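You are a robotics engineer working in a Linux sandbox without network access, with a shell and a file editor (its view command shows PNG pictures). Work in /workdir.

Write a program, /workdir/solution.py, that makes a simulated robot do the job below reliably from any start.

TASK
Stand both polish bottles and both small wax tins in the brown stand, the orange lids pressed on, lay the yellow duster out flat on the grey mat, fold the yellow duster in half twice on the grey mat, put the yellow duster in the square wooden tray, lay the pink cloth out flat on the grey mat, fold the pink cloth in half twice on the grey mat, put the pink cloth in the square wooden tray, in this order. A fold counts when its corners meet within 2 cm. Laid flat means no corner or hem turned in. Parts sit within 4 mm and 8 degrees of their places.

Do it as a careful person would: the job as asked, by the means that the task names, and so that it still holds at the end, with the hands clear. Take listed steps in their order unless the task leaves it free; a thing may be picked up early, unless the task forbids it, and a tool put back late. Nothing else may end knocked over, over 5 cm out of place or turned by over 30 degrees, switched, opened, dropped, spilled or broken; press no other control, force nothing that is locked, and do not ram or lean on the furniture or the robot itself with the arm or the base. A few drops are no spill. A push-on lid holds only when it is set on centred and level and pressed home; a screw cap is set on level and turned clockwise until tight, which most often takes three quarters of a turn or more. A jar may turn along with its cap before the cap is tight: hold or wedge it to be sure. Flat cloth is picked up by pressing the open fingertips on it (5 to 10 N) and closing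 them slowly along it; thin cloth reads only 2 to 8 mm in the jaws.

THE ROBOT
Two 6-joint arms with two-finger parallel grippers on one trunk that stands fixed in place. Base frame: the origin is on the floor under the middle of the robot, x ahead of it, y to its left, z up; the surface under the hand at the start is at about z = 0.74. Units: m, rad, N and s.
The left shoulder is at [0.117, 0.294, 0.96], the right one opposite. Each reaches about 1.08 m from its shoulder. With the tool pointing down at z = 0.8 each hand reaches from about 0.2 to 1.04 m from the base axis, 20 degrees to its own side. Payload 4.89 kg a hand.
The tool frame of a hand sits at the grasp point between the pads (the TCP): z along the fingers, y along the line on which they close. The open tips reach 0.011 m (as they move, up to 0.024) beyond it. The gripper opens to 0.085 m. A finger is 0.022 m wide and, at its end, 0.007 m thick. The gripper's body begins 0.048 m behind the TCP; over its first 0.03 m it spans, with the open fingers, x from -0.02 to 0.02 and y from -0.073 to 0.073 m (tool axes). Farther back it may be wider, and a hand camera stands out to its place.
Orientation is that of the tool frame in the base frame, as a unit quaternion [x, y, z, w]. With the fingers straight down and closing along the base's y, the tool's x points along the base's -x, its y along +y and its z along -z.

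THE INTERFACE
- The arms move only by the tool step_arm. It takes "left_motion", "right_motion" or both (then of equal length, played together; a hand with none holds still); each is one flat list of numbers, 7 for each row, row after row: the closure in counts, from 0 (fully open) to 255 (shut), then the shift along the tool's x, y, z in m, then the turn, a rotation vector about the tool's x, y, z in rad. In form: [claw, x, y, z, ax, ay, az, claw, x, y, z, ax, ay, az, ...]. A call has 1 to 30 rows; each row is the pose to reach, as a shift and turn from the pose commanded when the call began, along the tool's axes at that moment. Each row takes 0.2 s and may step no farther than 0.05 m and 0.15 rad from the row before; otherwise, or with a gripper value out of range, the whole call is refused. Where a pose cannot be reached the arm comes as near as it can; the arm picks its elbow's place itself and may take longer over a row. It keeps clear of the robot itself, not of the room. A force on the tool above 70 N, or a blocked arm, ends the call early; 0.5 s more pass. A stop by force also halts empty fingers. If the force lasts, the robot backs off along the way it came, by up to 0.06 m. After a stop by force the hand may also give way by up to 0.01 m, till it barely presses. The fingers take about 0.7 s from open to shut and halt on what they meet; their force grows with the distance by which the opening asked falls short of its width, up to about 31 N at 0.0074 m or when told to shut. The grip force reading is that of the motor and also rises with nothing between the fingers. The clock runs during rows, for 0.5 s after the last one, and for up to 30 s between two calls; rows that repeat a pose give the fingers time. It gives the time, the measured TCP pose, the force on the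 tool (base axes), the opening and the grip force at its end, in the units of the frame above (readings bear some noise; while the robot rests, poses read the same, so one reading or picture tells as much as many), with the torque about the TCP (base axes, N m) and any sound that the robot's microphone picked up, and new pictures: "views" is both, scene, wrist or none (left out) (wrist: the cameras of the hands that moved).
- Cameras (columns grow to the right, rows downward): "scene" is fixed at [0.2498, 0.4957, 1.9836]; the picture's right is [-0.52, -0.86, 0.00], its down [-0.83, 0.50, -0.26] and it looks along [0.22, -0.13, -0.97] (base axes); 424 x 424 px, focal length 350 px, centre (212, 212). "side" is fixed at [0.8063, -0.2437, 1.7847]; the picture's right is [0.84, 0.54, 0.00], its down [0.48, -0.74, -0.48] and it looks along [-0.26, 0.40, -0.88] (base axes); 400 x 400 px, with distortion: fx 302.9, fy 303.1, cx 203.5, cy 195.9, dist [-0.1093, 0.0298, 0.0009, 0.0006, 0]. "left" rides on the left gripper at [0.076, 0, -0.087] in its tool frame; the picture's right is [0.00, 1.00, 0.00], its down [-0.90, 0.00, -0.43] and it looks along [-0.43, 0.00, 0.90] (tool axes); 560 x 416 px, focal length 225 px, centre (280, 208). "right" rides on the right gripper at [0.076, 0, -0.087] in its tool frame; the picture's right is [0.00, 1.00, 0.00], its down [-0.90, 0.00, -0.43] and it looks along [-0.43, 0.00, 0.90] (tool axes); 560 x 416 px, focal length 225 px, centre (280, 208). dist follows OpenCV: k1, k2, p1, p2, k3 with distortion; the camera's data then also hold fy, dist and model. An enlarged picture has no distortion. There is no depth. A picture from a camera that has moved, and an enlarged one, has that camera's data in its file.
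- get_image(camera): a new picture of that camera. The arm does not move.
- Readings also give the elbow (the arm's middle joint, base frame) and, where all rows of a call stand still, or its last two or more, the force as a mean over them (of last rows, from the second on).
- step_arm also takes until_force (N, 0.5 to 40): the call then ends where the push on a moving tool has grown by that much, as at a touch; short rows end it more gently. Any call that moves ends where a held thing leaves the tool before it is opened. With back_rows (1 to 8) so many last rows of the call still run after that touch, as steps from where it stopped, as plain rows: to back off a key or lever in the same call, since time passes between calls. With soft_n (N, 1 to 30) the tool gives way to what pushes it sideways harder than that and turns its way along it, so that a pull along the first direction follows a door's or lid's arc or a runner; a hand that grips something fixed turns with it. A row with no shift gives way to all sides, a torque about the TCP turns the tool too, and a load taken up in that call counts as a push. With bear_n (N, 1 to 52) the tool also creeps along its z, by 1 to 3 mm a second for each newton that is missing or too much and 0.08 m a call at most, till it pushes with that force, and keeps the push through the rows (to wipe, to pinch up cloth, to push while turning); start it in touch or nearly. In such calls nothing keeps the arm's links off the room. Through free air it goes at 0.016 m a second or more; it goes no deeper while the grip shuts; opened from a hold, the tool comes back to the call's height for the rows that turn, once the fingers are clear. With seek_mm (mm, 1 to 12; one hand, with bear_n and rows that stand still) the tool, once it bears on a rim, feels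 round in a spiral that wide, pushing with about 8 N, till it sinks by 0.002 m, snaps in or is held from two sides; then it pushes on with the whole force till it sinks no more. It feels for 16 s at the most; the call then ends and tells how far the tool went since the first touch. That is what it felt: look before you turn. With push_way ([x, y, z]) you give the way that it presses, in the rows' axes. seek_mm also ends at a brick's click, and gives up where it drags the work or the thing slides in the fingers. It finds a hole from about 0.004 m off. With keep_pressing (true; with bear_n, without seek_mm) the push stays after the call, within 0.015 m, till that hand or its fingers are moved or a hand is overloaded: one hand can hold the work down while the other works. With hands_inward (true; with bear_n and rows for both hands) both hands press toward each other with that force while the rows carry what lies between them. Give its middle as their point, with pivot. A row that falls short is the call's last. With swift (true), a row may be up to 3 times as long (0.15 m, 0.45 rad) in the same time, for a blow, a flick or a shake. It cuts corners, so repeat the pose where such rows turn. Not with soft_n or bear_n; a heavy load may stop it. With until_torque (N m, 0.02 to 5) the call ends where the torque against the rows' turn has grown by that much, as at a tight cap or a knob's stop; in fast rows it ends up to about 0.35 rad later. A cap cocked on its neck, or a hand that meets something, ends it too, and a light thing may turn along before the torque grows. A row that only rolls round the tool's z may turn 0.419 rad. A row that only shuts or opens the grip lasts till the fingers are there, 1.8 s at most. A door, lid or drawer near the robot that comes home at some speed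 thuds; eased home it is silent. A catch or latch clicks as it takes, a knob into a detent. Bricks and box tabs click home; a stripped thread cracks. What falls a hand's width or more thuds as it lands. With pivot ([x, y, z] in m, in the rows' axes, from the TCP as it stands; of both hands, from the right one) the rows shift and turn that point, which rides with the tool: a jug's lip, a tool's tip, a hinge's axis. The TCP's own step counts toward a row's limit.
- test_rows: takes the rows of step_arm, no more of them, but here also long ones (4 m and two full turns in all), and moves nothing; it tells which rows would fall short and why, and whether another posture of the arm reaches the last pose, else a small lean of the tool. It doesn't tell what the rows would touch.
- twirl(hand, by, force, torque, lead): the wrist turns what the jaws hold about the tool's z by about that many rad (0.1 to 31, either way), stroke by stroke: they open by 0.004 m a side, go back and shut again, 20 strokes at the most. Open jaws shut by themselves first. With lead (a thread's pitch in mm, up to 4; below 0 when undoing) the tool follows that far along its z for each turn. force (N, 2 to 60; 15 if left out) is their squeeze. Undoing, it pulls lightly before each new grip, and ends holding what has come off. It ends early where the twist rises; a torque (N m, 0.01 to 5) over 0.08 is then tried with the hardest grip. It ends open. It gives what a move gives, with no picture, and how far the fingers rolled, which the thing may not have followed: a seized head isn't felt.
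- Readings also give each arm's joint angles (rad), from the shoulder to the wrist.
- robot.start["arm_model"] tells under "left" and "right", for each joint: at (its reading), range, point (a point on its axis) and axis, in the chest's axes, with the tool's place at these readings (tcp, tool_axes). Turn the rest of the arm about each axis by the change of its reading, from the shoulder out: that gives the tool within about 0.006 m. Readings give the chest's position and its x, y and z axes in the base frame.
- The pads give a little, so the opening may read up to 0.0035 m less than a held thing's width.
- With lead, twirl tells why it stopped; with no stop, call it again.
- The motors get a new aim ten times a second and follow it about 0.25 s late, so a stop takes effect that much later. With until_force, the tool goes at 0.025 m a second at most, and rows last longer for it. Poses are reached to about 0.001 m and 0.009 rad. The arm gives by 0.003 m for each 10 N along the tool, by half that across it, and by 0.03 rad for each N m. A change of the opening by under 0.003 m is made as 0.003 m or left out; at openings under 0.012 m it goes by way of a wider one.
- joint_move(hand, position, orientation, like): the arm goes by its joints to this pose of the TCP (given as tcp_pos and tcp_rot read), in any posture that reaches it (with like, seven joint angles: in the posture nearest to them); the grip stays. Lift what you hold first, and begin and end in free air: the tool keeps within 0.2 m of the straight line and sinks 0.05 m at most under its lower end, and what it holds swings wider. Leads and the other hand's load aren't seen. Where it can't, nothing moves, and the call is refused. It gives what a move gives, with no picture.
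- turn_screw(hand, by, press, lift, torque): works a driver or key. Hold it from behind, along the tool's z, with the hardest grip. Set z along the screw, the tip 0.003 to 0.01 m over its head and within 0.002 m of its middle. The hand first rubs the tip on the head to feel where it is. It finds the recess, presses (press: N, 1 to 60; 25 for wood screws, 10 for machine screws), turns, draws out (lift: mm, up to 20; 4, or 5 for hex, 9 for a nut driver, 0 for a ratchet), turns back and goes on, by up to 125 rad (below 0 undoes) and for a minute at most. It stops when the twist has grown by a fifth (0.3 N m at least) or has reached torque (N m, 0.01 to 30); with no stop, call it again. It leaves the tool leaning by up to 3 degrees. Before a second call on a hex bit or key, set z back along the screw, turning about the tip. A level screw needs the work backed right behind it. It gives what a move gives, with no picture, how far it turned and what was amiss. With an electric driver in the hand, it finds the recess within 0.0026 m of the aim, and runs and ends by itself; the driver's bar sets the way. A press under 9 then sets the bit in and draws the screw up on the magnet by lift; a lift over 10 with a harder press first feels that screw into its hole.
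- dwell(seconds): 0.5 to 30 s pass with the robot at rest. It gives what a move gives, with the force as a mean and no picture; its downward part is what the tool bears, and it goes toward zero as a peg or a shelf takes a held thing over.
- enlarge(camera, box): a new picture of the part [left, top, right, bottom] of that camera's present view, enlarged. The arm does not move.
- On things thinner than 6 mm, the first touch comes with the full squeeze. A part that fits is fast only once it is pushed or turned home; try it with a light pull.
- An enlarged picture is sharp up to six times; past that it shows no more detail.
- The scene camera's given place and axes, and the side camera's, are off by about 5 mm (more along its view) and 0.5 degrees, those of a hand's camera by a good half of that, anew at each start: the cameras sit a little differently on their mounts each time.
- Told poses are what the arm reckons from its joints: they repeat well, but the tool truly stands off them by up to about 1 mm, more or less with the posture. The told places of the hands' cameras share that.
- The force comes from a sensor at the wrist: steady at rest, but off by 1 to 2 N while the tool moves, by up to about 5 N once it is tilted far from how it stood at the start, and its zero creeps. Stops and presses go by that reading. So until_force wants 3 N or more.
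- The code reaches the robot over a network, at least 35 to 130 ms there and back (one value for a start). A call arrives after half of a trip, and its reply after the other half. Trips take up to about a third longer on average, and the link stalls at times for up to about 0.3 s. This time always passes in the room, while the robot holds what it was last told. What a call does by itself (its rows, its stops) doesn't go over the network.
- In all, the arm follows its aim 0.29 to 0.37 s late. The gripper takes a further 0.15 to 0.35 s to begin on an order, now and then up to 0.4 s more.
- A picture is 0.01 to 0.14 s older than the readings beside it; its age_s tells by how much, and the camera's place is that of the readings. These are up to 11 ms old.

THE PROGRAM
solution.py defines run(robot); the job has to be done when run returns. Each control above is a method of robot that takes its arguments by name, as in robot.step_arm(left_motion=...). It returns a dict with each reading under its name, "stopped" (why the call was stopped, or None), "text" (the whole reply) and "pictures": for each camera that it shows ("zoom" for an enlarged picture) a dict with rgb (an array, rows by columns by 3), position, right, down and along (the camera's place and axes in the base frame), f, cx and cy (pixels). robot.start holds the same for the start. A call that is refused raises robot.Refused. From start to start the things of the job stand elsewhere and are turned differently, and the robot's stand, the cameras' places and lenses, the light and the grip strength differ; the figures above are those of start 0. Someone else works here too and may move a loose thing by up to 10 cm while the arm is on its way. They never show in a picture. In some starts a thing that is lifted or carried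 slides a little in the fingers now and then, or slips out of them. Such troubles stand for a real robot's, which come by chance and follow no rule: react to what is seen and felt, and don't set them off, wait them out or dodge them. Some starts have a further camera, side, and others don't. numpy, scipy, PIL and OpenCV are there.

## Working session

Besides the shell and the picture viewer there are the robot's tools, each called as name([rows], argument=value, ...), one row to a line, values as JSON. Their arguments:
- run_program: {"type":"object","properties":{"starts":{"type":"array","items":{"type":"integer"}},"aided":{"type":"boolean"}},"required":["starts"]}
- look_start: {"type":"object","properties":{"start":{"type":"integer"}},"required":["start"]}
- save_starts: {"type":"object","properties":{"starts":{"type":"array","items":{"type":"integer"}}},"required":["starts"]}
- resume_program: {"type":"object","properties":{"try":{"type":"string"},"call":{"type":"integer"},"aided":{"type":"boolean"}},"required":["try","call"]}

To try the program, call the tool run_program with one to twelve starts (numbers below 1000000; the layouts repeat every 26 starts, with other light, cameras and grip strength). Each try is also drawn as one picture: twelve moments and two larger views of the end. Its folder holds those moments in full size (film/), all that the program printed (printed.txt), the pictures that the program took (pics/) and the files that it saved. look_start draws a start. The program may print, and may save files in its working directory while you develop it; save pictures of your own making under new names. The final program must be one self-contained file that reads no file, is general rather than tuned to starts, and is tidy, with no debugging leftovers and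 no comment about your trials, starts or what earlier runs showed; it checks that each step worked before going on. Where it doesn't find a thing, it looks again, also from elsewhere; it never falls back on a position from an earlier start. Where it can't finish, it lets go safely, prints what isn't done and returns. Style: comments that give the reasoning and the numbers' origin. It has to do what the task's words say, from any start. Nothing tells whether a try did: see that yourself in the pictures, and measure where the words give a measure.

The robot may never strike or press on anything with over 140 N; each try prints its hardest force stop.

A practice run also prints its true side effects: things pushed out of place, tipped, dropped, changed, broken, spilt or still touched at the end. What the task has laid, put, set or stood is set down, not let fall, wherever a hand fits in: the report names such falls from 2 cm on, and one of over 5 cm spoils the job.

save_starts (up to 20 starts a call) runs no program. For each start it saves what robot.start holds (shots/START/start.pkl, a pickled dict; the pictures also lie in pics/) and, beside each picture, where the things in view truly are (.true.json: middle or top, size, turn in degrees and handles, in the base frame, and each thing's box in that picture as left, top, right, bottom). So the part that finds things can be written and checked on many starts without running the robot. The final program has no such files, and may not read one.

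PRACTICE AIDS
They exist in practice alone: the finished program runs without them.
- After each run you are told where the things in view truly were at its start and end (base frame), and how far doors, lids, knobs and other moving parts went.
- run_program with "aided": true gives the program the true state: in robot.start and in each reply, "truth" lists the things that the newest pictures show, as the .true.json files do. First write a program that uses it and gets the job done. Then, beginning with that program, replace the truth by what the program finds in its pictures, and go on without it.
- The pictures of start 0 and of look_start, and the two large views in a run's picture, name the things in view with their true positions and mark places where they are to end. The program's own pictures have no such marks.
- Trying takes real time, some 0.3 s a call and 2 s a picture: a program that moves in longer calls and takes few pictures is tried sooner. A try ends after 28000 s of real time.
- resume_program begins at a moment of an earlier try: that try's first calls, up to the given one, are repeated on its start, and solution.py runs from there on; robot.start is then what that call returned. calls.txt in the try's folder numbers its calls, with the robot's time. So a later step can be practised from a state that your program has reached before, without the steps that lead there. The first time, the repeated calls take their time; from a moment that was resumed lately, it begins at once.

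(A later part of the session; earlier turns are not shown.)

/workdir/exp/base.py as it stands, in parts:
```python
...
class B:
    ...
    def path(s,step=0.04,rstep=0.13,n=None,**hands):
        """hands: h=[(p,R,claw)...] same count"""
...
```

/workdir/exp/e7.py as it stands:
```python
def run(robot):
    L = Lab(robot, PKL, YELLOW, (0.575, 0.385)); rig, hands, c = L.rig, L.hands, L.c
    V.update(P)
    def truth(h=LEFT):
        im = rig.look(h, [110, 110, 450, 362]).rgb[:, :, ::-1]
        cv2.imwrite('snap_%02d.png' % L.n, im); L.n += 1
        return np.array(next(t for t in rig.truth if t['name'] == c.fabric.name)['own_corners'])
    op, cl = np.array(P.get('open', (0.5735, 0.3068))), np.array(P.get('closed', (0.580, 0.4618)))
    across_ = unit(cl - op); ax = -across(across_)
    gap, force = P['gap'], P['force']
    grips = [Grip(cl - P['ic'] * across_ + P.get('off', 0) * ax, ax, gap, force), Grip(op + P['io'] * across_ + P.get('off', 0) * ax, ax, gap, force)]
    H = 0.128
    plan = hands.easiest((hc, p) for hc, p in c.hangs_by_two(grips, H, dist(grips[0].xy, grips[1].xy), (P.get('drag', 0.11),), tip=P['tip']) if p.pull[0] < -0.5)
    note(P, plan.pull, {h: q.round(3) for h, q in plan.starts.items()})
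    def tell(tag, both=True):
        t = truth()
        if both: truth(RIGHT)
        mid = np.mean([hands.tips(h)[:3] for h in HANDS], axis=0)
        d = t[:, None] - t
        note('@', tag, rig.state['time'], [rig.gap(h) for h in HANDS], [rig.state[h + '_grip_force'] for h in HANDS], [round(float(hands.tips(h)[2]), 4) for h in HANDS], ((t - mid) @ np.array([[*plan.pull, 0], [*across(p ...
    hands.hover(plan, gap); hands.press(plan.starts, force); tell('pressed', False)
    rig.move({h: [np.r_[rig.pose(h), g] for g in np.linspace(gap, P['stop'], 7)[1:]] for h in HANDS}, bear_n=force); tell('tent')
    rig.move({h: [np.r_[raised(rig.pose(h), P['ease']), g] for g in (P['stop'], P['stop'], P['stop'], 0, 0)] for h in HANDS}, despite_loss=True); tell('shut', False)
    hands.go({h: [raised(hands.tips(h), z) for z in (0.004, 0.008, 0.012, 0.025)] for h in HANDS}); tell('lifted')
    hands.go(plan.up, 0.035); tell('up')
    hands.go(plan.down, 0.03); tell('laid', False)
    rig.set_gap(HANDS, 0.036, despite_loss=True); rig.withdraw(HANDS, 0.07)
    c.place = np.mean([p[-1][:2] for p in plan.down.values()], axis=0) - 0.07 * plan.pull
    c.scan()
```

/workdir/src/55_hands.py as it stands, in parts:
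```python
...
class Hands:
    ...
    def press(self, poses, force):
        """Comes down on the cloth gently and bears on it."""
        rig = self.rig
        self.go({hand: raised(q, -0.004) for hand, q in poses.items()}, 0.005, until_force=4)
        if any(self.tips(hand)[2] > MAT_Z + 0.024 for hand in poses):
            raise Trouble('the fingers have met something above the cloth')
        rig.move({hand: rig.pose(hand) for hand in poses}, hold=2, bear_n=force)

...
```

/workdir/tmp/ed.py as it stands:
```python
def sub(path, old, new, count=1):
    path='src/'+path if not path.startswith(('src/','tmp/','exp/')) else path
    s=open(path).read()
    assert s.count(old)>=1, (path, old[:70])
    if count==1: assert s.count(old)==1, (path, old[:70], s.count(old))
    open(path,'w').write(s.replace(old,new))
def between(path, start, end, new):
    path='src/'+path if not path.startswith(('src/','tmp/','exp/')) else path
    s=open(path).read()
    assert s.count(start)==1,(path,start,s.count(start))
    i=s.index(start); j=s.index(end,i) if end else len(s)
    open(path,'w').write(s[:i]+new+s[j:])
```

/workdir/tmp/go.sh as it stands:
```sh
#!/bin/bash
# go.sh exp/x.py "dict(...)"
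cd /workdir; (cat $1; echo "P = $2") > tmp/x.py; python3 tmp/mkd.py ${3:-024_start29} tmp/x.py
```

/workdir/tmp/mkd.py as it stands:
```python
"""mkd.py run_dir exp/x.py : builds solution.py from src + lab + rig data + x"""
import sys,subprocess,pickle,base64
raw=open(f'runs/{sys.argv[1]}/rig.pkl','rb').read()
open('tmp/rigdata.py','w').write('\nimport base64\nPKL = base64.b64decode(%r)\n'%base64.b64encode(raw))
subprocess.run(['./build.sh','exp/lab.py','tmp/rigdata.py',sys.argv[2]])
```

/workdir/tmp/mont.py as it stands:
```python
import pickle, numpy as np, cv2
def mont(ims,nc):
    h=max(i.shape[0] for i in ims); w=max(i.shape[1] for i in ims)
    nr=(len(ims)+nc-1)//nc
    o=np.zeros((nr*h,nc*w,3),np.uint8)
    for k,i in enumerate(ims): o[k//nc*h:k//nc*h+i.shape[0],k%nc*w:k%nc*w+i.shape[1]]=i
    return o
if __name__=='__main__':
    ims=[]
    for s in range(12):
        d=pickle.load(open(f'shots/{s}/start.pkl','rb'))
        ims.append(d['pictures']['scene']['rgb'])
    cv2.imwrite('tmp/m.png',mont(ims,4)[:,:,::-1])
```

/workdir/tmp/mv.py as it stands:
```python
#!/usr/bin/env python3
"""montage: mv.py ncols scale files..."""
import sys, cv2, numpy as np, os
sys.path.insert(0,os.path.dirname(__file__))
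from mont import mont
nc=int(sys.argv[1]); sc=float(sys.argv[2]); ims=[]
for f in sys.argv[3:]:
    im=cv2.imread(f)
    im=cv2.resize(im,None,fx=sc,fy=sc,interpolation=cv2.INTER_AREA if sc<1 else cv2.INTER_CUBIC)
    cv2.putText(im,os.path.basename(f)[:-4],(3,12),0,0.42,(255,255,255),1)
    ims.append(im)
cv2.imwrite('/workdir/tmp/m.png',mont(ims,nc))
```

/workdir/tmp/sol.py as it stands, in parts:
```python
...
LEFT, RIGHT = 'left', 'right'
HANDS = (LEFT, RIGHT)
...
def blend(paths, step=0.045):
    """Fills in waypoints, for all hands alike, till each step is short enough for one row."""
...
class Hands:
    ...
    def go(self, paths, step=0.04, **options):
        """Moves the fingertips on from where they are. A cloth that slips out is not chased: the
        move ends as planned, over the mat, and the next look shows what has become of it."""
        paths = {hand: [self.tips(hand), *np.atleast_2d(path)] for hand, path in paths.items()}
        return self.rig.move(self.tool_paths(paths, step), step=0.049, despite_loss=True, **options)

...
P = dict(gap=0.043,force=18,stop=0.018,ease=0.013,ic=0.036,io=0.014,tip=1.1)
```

View /workdir/tmp/m.png

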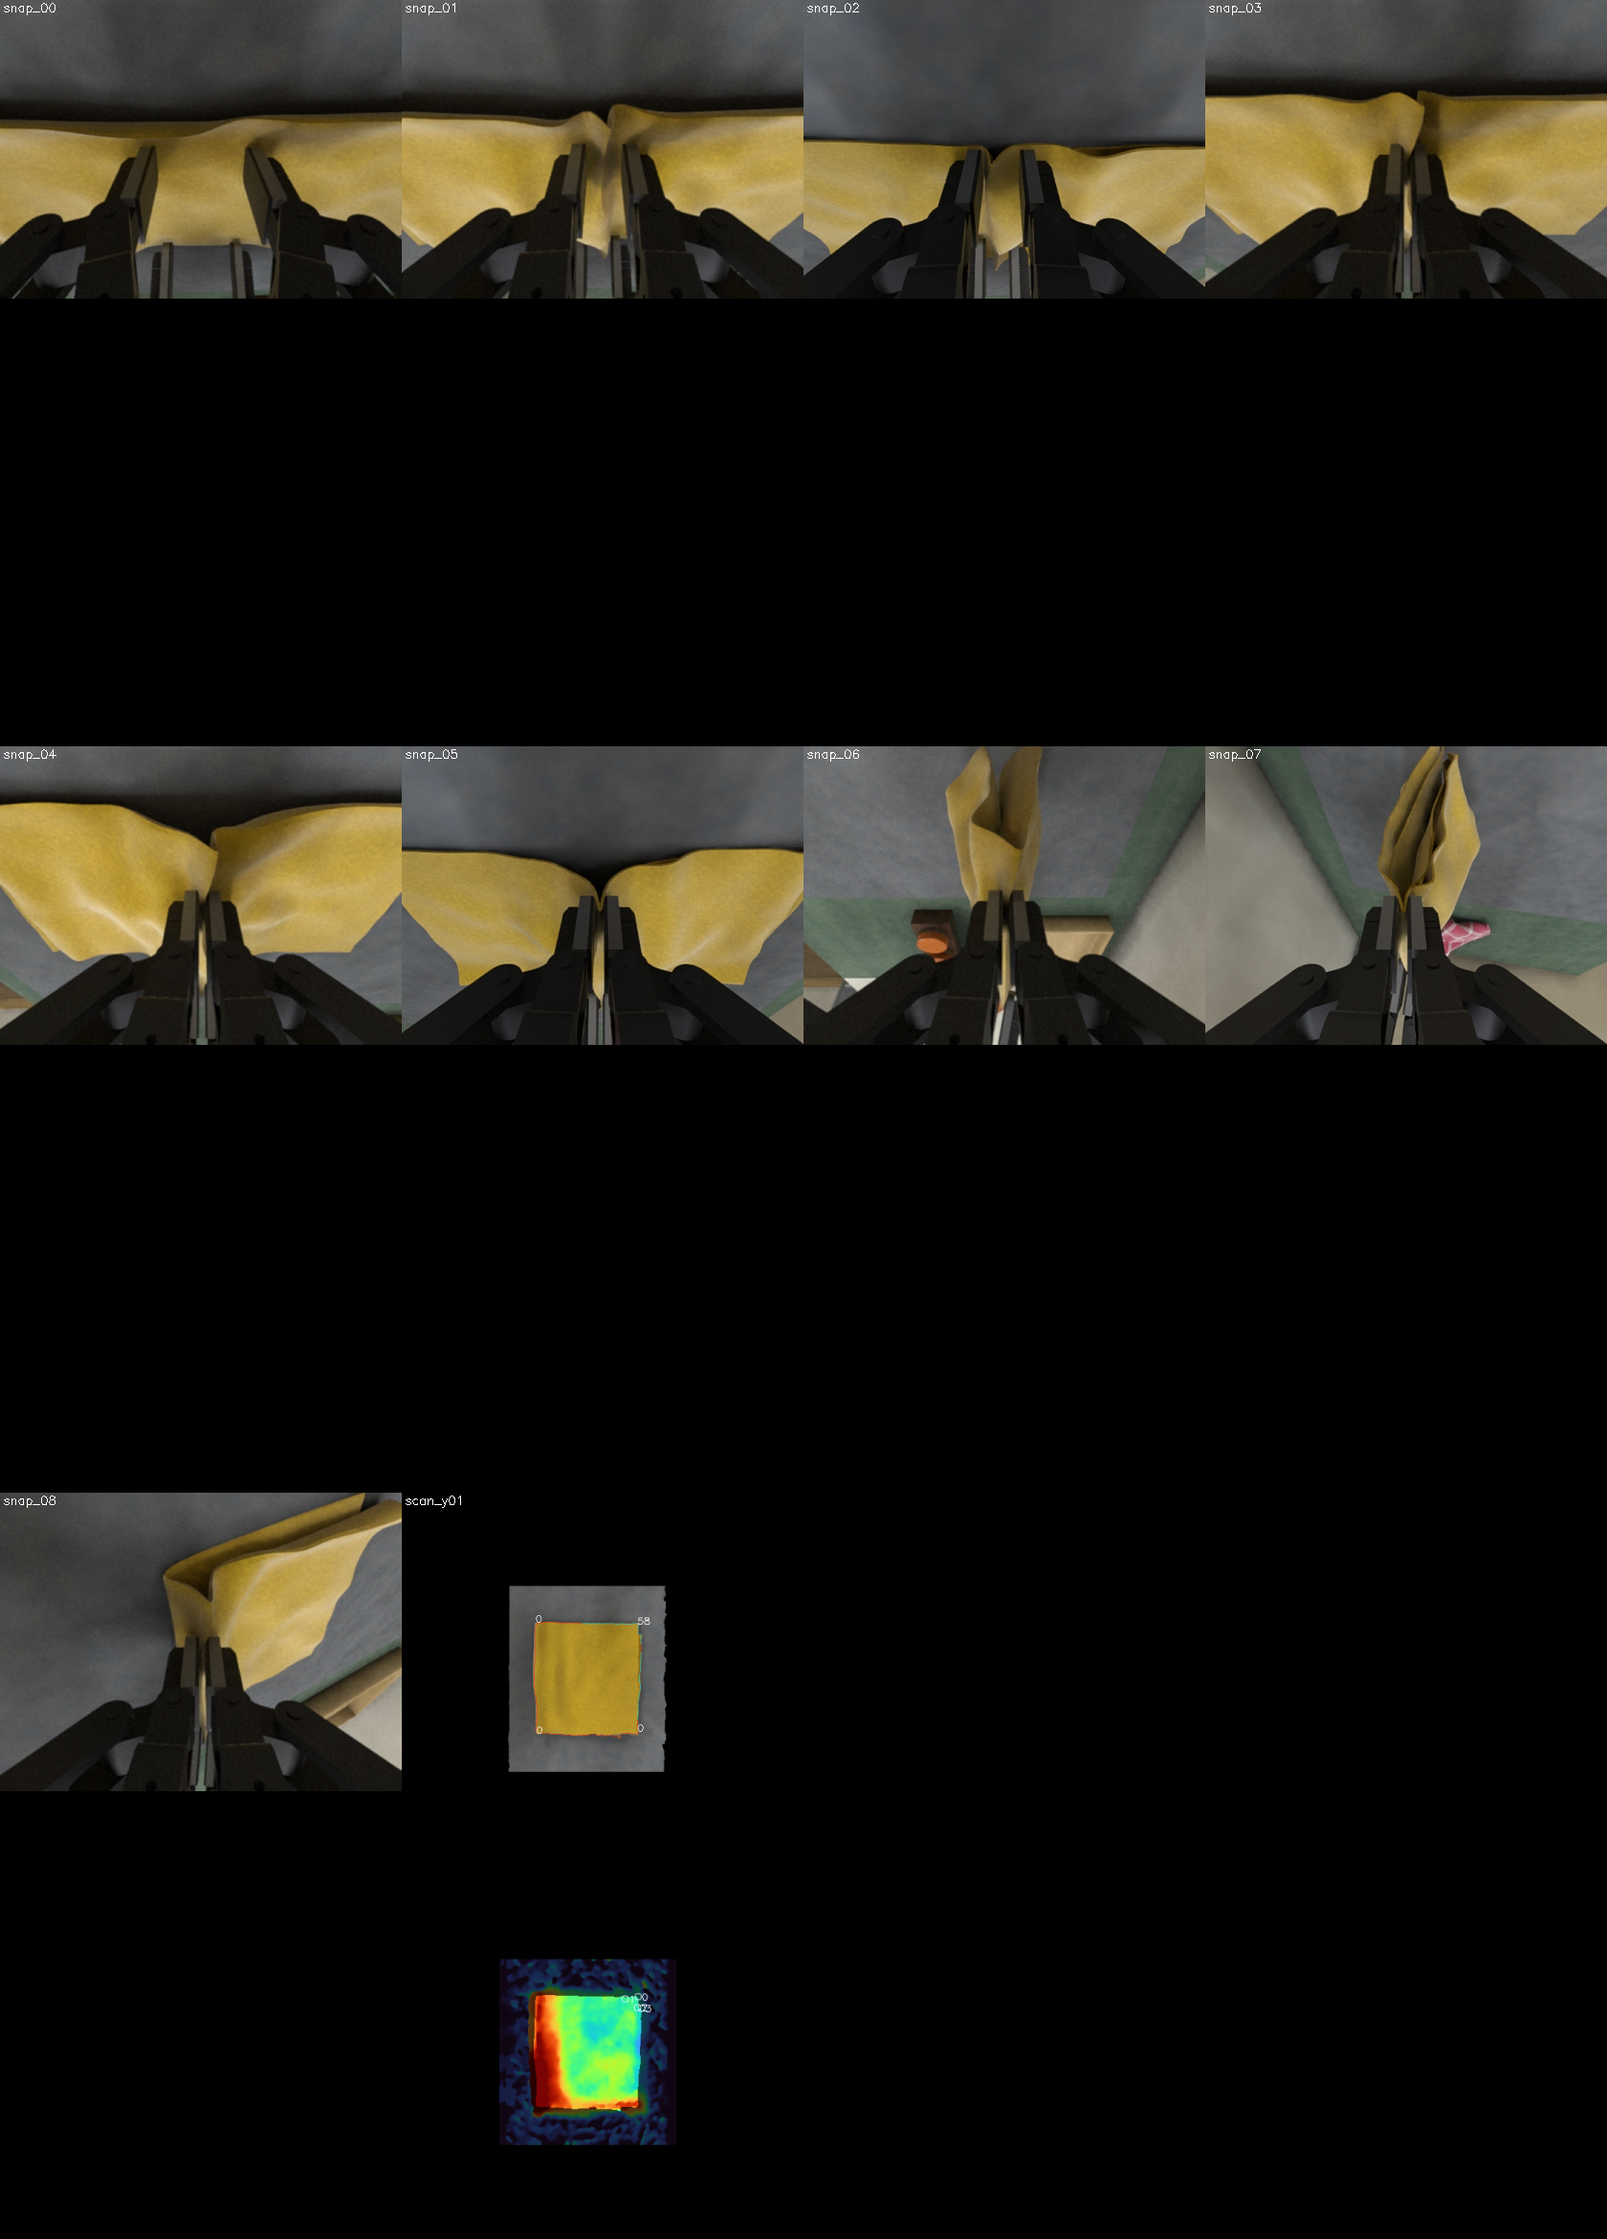

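```bash
cd /workdir && python3 - <<'E'
import sys; sys.path.insert(0,'tmp')
from ed import *
sub('exp/e7.py','''    hands.go(plan.down, 0.03); tell('laid', False)
''','''    if P.get('trace'):
        dense = blend({h: [plan.down[h][0], *plan.down[h]] for h in HANDS}, 0.035)
        for i in range(len(dense[LEFT])):
            hands.go({h: dense[h][i] for h in HANDS}, 0.03); tell('lay%d' % i, False, RIGHT)
    else:
        hands.go(plan.down, 0.03); tell('laid', False)
''')
sub('exp/e7.py','''    def tell(tag, both=True):
        t = truth()
''','''    def tell(tag, both=True, h=LEFT):
        if P.get('trace') and tag[:3] not in ('lay', 'up'): return
        t = truth(h)
''')
sub('exp/e7.py','[110, 110, 450, 362]','[110, 20, 450, 272]')
E
tmp/go.sh exp/e7.py "dict(gap=0.043,force=18,stop=0.018,ease=0.013,ic=0.036,io=0.014,tip=1.1,trace=1)" 037_start113
```

```text
(no output)
```

resume_program(try="037_start113", call=267, aided=true)

```text
start 113: the program crashed; ended at 471 s after 5 calls; force stops 0; side effects: duster is still touched; picture: runs/042_start113/film.png
truly, at the start (base frame, m): small wax tin middle [0.36, 0.072, 0.758], turned 33.0 degrees; polish bottle middle [0.481, 0.022, 0.783], turned -169.0 degrees; small wax tin middle [0.563, 0.095, 0.758], turned -160.0 degrees; polish bottle middle [0.541, -0.034, 0.783], turned -99.0 degrees; orange tin lid middle [0.469, 0.096, 0.747], turned 127.0 degrees; orange tin lid middle [0.432, -0.102, 0.747], turned 65.0 degrees; yellow duster middle [0.475, 0.861, 0.761], its own corners [[0.472, 0.739, 0.743], [0.523, 0.826, 0.741], [0.427, 0.95, 0.755], [0.488, 0.778, 0.763]], 19% lying open; grey mat top [0.655, 0.405, 0.742], turned -90.0 degrees; cloth tray top [0.831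, -0.023, 0.747], turned -90.0 degrees; pink cloth middle [0.726, 0.82, 0.763], its own corners [[0.723, 0.935, 0.751], [0.726, 0.842, 0.741], [0.691, 0.797, 0.767], [0.702, 0.894, 0.742]], 24% lying open; brown polish stand middle [0.64, -0.006, 0.755], turned -90.0 degrees; square wooden tray middle [0.831, -0.023, 0.757], turned -90.0 degrees
truly, at the end (base frame, m): small wax tin middle [0.641, 0.086, 0.772], turned 33.0 degrees; polish bottle middle [0.641, -0.048, 0.797], turned -170.0 degrees; small wax tin middle [0.641, 0.016, 0.772], turned -82.0 degrees; polish bottle middle [0.64, -0.106, 0.797], turned -103.0 degrees; orange tin lid middle [0.642, 0.016, 0.787], turned 125.0 degrees; orange tin lid middle [0.641, 0.086, 0.786], turned 68.0 degrees; yellow duster middle [0.579, 0.387, 0.745], its own corners [[0.722, 0.304, 0.745], [0.438, 0.314, 0.745], [0.431, 0.32, 0.746], [0.718, 0.314, 0.743]], 48% lying open; grey mat top [0.655, 0.405, 0.742], turned -90.0 degrees; cloth tray top [0.831, -0.023, 0.747], turned -90.0 degrees; pink cloth middle [0.726, 0.82, 0.763], its own corners [[0.723, 0.935, 0.751], [0.726, 0.842, 0.741], [0.691, 0.797, 0.767], [0.702, 0.894, 0.742]], 24% lying open; brown polish stand middle [0.64, -0.006, 0.755], turned -90.0 degrees; square wooden tray middle [0.831, -0.023, 0.757], turned -90.0 degrees
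Traceback (most recent call last):
  File "solution.py", line 2338, in run
    rig.move({h: [np.r_[rig.pose(h), g] for g in np.linspace(gap, P['stop'], 7)[1:]] for h in HANDS}, bear_n=force); tell('tent')
    ~~~~~~~~^^^^^^^^^^^^^^^^^^^^^^^^^^^^^^^^^^^^^^^^^^^^^^^^^^^^^^^^^^^^^^^^^^^^^^^^^^^^^^^^^^^^^^^^^^^^^^^^^^^^^^^
  File "solution.py", line 511, in move
    raise Trouble(stopped)
<run_path>.Trouble: stopped in row 2 (left hand): the held thing left the tool; the commanded pose is now the measured one
```

```bash
cd /workdir && cat runs/042_start113/log.txt; python3 tmp/mv.py 5 0.6 runs/042_start113/snap_*.png
```

```text
  plans 12 0.73
{'gap': 0.043, 'force': 18, 'stop': 0.018, 'ease': 0.013, 'ic': 0.036, 'io': 0.014, 'tip': 1.1, 'trace': 1} [-1.  0.] {'left': array([ 0.578,  0.426,  0.742, -1.613, -0.015, -0.35 ]), 'right': array([0.574, 0.321, 0.742, 1.529, 0.015, 0.35 ])}
  !! 471.0 ['stopped in row 2 (left hand): the held thing left the tool; the commanded pose is now the measured one']
[ WARN:0@0.050] global loadsave.cpp:275 findDecoder imread_('runs/042_start113/snap_*.png'): can't open/read file: check file path/integrity
Traceback (most recent call last):
  File "/workdir/tmp/mv.py", line 9, in <module>
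    im=cv2.resize(im,None,fx=sc,fy=sc,interpolation=cv2.INTER_AREA if sc<1 else cv2.INTER_CUBIC)
cv2.error: OpenCV(4.12.0) /io/opencv/modules/imgproc/src/resize.cpp:4208: error: (-215:Assertion failed) !ssize.empty() in function 'resize'
```

View /workdir/tmp/m.png

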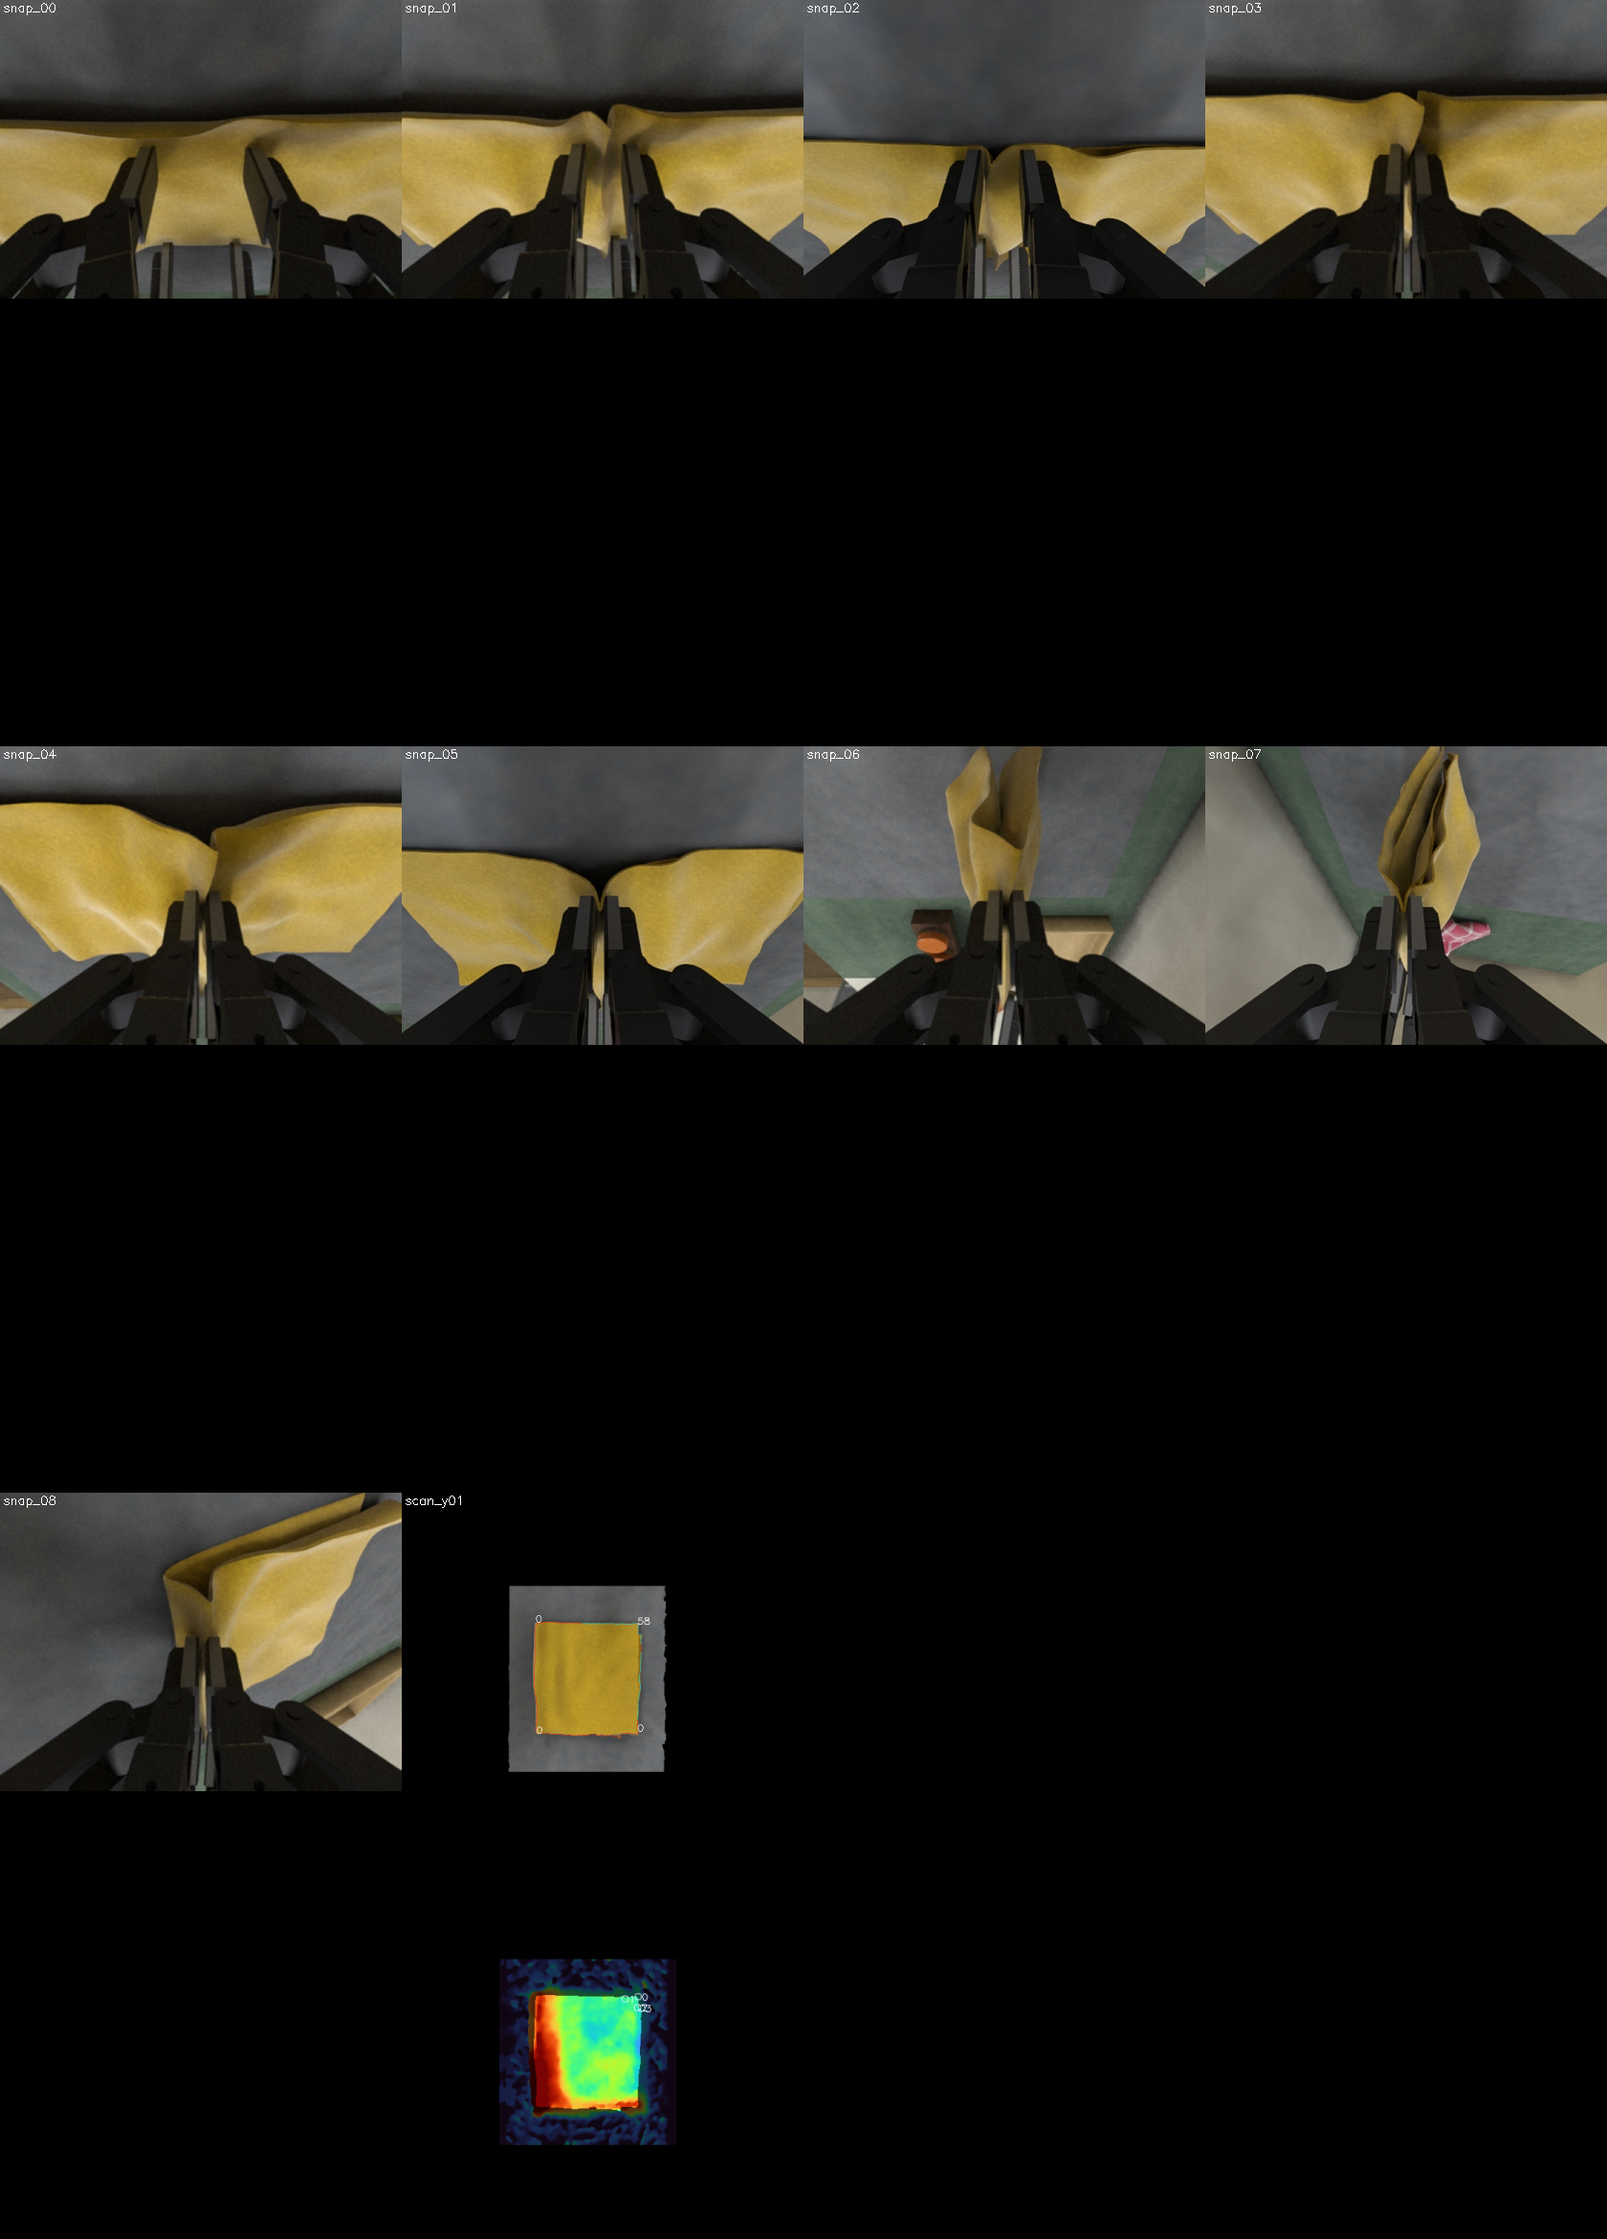

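```bash
cd /workdir && sed -i "s/for h in HANDS}, bear_n=force)/for h in HANDS}, bear_n=force, despite_loss=True)/" exp/e7.py && python3 - <<'E'
import sys; sys.path.insert(0,'tmp')
from ed import *
sub('src/55_hands.py','hold=2, bear_n=force)','hold=2, despite_loss=True, bear_n=force)')
E
tmp/go.sh exp/e7.py "dict(gap=0.043,force=18,stop=0.018,ease=0.013,ic=0.036,io=0.014,tip=1.1,trace=1)" 037_start113
```

```text
(no output)
```

resume_program(try="037_start113", call=267, aided=true)

```text
start 113: the program ran to its end; ended at 516 s after 53 calls; force stops 0; side effects: none; picture: runs/043_start113/film.png
truly, at the start (base frame, m): small wax tin middle [0.36, 0.072, 0.758], turned 33.0 degrees; polish bottle middle [0.481, 0.022, 0.783], turned -169.0 degrees; small wax tin middle [0.563, 0.095, 0.758], turned -160.0 degrees; polish bottle middle [0.541, -0.034, 0.783], turned -99.0 degrees; orange tin lid middle [0.469, 0.096, 0.747], turned 127.0 degrees; orange tin lid middle [0.432, -0.102, 0.747], turned 65.0 degrees; yellow duster middle [0.475, 0.861, 0.761], its own corners [[0.472, 0.739, 0.743], [0.523, 0.826, 0.741], [0.427, 0.95, 0.755], [0.488, 0.778, 0.763]], 19% lying open; grey mat top [0.655, 0.405, 0.742], turned -90.0 degrees; cloth tray top [0.831, -0.023, 0.747], turned -90.0 degrees; pink cloth middle [0.726, 0.82, 0.763], its own corners [[0.723, 0.935, 0.751], [0.726, 0.842, 0.741], [0.691, 0.797, 0.767], [0.702, 0.894, 0.742]], 24% lying open; brown polish stand middle [0.64, -0.006, 0.755], turned -90.0 degrees; square wooden tray middle [0.831, -0.023, 0.757], turned -90.0 degrees
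truly, at the end (base frame, m): small wax tin middle [0.641, 0.086, 0.772], turned 33.0 degrees; polish bottle middle [0.641, -0.048, 0.797], turned -170.0 degrees; small wax tin middle [0.641, 0.016, 0.772], turned -82.0 degrees; polish bottle middle [0.64, -0.106, 0.797], turned -103.0 degrees; orange tin lid middle [0.642, 0.016, 0.787], turned 125.0 degrees; orange tin lid middle [0.641, 0.086, 0.786], turned 68.0 degrees; yellow duster middle [0.589, 0.356, 0.747], its own corners [[0.652, 0.27, 0.747], [0.644, 0.276, 0.745], [0.659, 0.281, 0.743], [0.663, 0.289, 0.748]], 27% lying open; grey mat top [0.655, 0.405, 0.742], turned -90.0 degrees; cloth tray top [0.831, -0.023, 0.747], turned -90.0 degrees; pink cloth middle [0.726, 0.82, 0.763], its own corners [[0.723, 0.935, 0.751], [0.726, 0.842, 0.741], [0.691, 0.797, 0.767], [0.702, 0.894, 0.742]], 24% lying open; brown polish stand middle [0.64, -0.006, 0.755], turned -90.0 degrees; square wooden tray middle [0.831, -0.023, 0.757], turned -90.0 degrees; orange t-shirt middle [0.605, -0.344, 0.752], its own corners (two of the hem, then the upper outer ends) [[0.411, -0.341, 0.745], [0.407, -0.354, 0.765], [0.559, -0.426, 0.759], [0.554, -0.264, 0.759]], the middle of its top edge [0.715, -0.358, 0.759], 37% lying open
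```

```bash
cd /workdir && cat runs/043_start113/log.txt; python3 tmp/mv.py 5 0.55 runs/043_start113/snap_*.png
```

```text
  plans 12 0.73
{'gap': 0.043, 'force': 18, 'stop': 0.018, 'ease': 0.013, 'ic': 0.036, 'io': 0.014, 'tip': 1.1, 'trace': 1} [-1.  0.] {'left': array([ 0.578,  0.426,  0.742, -1.613, -0.015, -0.35 ]), 'right': array([0.574, 0.321, 0.742, 1.529, 0.015, 0.35 ])}
  !! 474.2 ['stopped in row 3 (left hand): the held thing left the tool; the commanded pose is now the measured one']
@ up 480.5 [0.0021, 0.0032] [36.0, 35.7] [0.9306, 0.9296] [[-5, 81, -125], [16, 76, -118], [19, 71, -131], [6, 65, -134]] 26 27
@ lay0 483.4 [0.0021, 0.0032] [35.5, 35.6] [0.8942, 0.8949] [[-23, 78, -115], [-9, 72, -122], [-6, 69, -128], [-20, 58, -129]] 20 25
@ lay1 484.4 [0.0021, 0.0032] [35.6, 35.9] [0.8813, 0.8813] [[-25, 77, -114], [-9, 71, -121], [-7, 68, -127], [-20, 57, -128]] 21 25
@ lay2 485.5 [0.0021, 0.0032] [35.7, 35.2] [0.8663, 0.8669] [[-28, 78, -115], [-11, 69, -122], [-15, 69, -124], [-28, 59, -124]] 20 21
@ lay3 486.5 [0.0021, 0.0032] [36.0, 36.3] [0.8632, 0.8642] [[-34, 79, -113], [-14, 72, -119], [-39, 69, -121], [-44, 61, -121]] 32 32
@ lay4 487.5 [0.0021, 0.0032] [35.8, 35.7] [0.8605, 0.8603] [[-28, 79, -112], [-21, 73, -116], [-37, 70, -117], [-43, 63, -117]] 24 24
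@ lay5 488.5 [0.0021, 0.0032] [36.3, 36.1] [0.8576, 0.8576] [[-34, 79, -111], [-28, 73, -114], [-44, 70, -115], [-49, 63, -115]] 23 23
@ lay6 489.5 [0.0021, 0.0032] [36.2, 35.5] [0.8392, 0.8388] [[-57, 81, -94], [-51, 75, -95], [-67, 71, -96], [-71, 64, -93]] 23 23
@ lay7 490.5 [0.0021, 0.0032] [35.5, 35.9] [0.8232, 0.8224] [[-78, 83, -76], [-71, 76, -78], [-87, 73, -80], [-92, 65, -76]] 24 24
@ lay8 491.6 [0.0021, 0.0032] [35.8, 35.9] [0.8106, 0.8113] [[-94, 83, -64], [-86, 77, -66], [-102, 72, -68], [-106, 65, -64]] 23 23
@ lay9 492.6 [0.0021, 0.0032] [35.3, 36.0] [0.8019, 0.8013] [[-104, 83, -55], [-97, 77, -57], [-113, 72, -59], [-117, 65, -55]] 23 23
@ lay10 493.6 [0.0021, 0.0032] [35.9, 35.9] [0.7901, 0.7912] [[-112, 84, -44], [-105, 78, -46], [-120, 73, -48], [-124, 66, -44]] 22 23
@ lay11 494.6 [0.0017, 0.0032] [35.8, 36.1] [0.7809, 0.7809] [[-119, 82, -35], [-111, 77, -36], [-127, 72, -38], [-131, 64, -34]] 24 24
@ lay12 495.7 [0.0017, 0.0032] [35.6, 35.7] [0.7698, 0.7697] [[-122, 82, -23], [-115, 77, -25], [-129, 72, -27], [-134, 64, -23]] 23 23
@ lay13 496.7 [0.0017, 0.0032] [36.3, 36.1] [0.7583, 0.758] [[-128, 80, -11], [-121, 74, -13], [-135, 69, -15], [-139, 61, -10]] 22 22
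scan y 1 516.4 192 area 0.0237 open 0.27 e1 10 e2 23 [0.26, 0.0, 0.01, 0.0] [[0.652, 0.27, 0.747], [0.644, 0.276, 0.745], [0.659, 0.281, 0.743], [0.663, 0.289, 0.748]]
```

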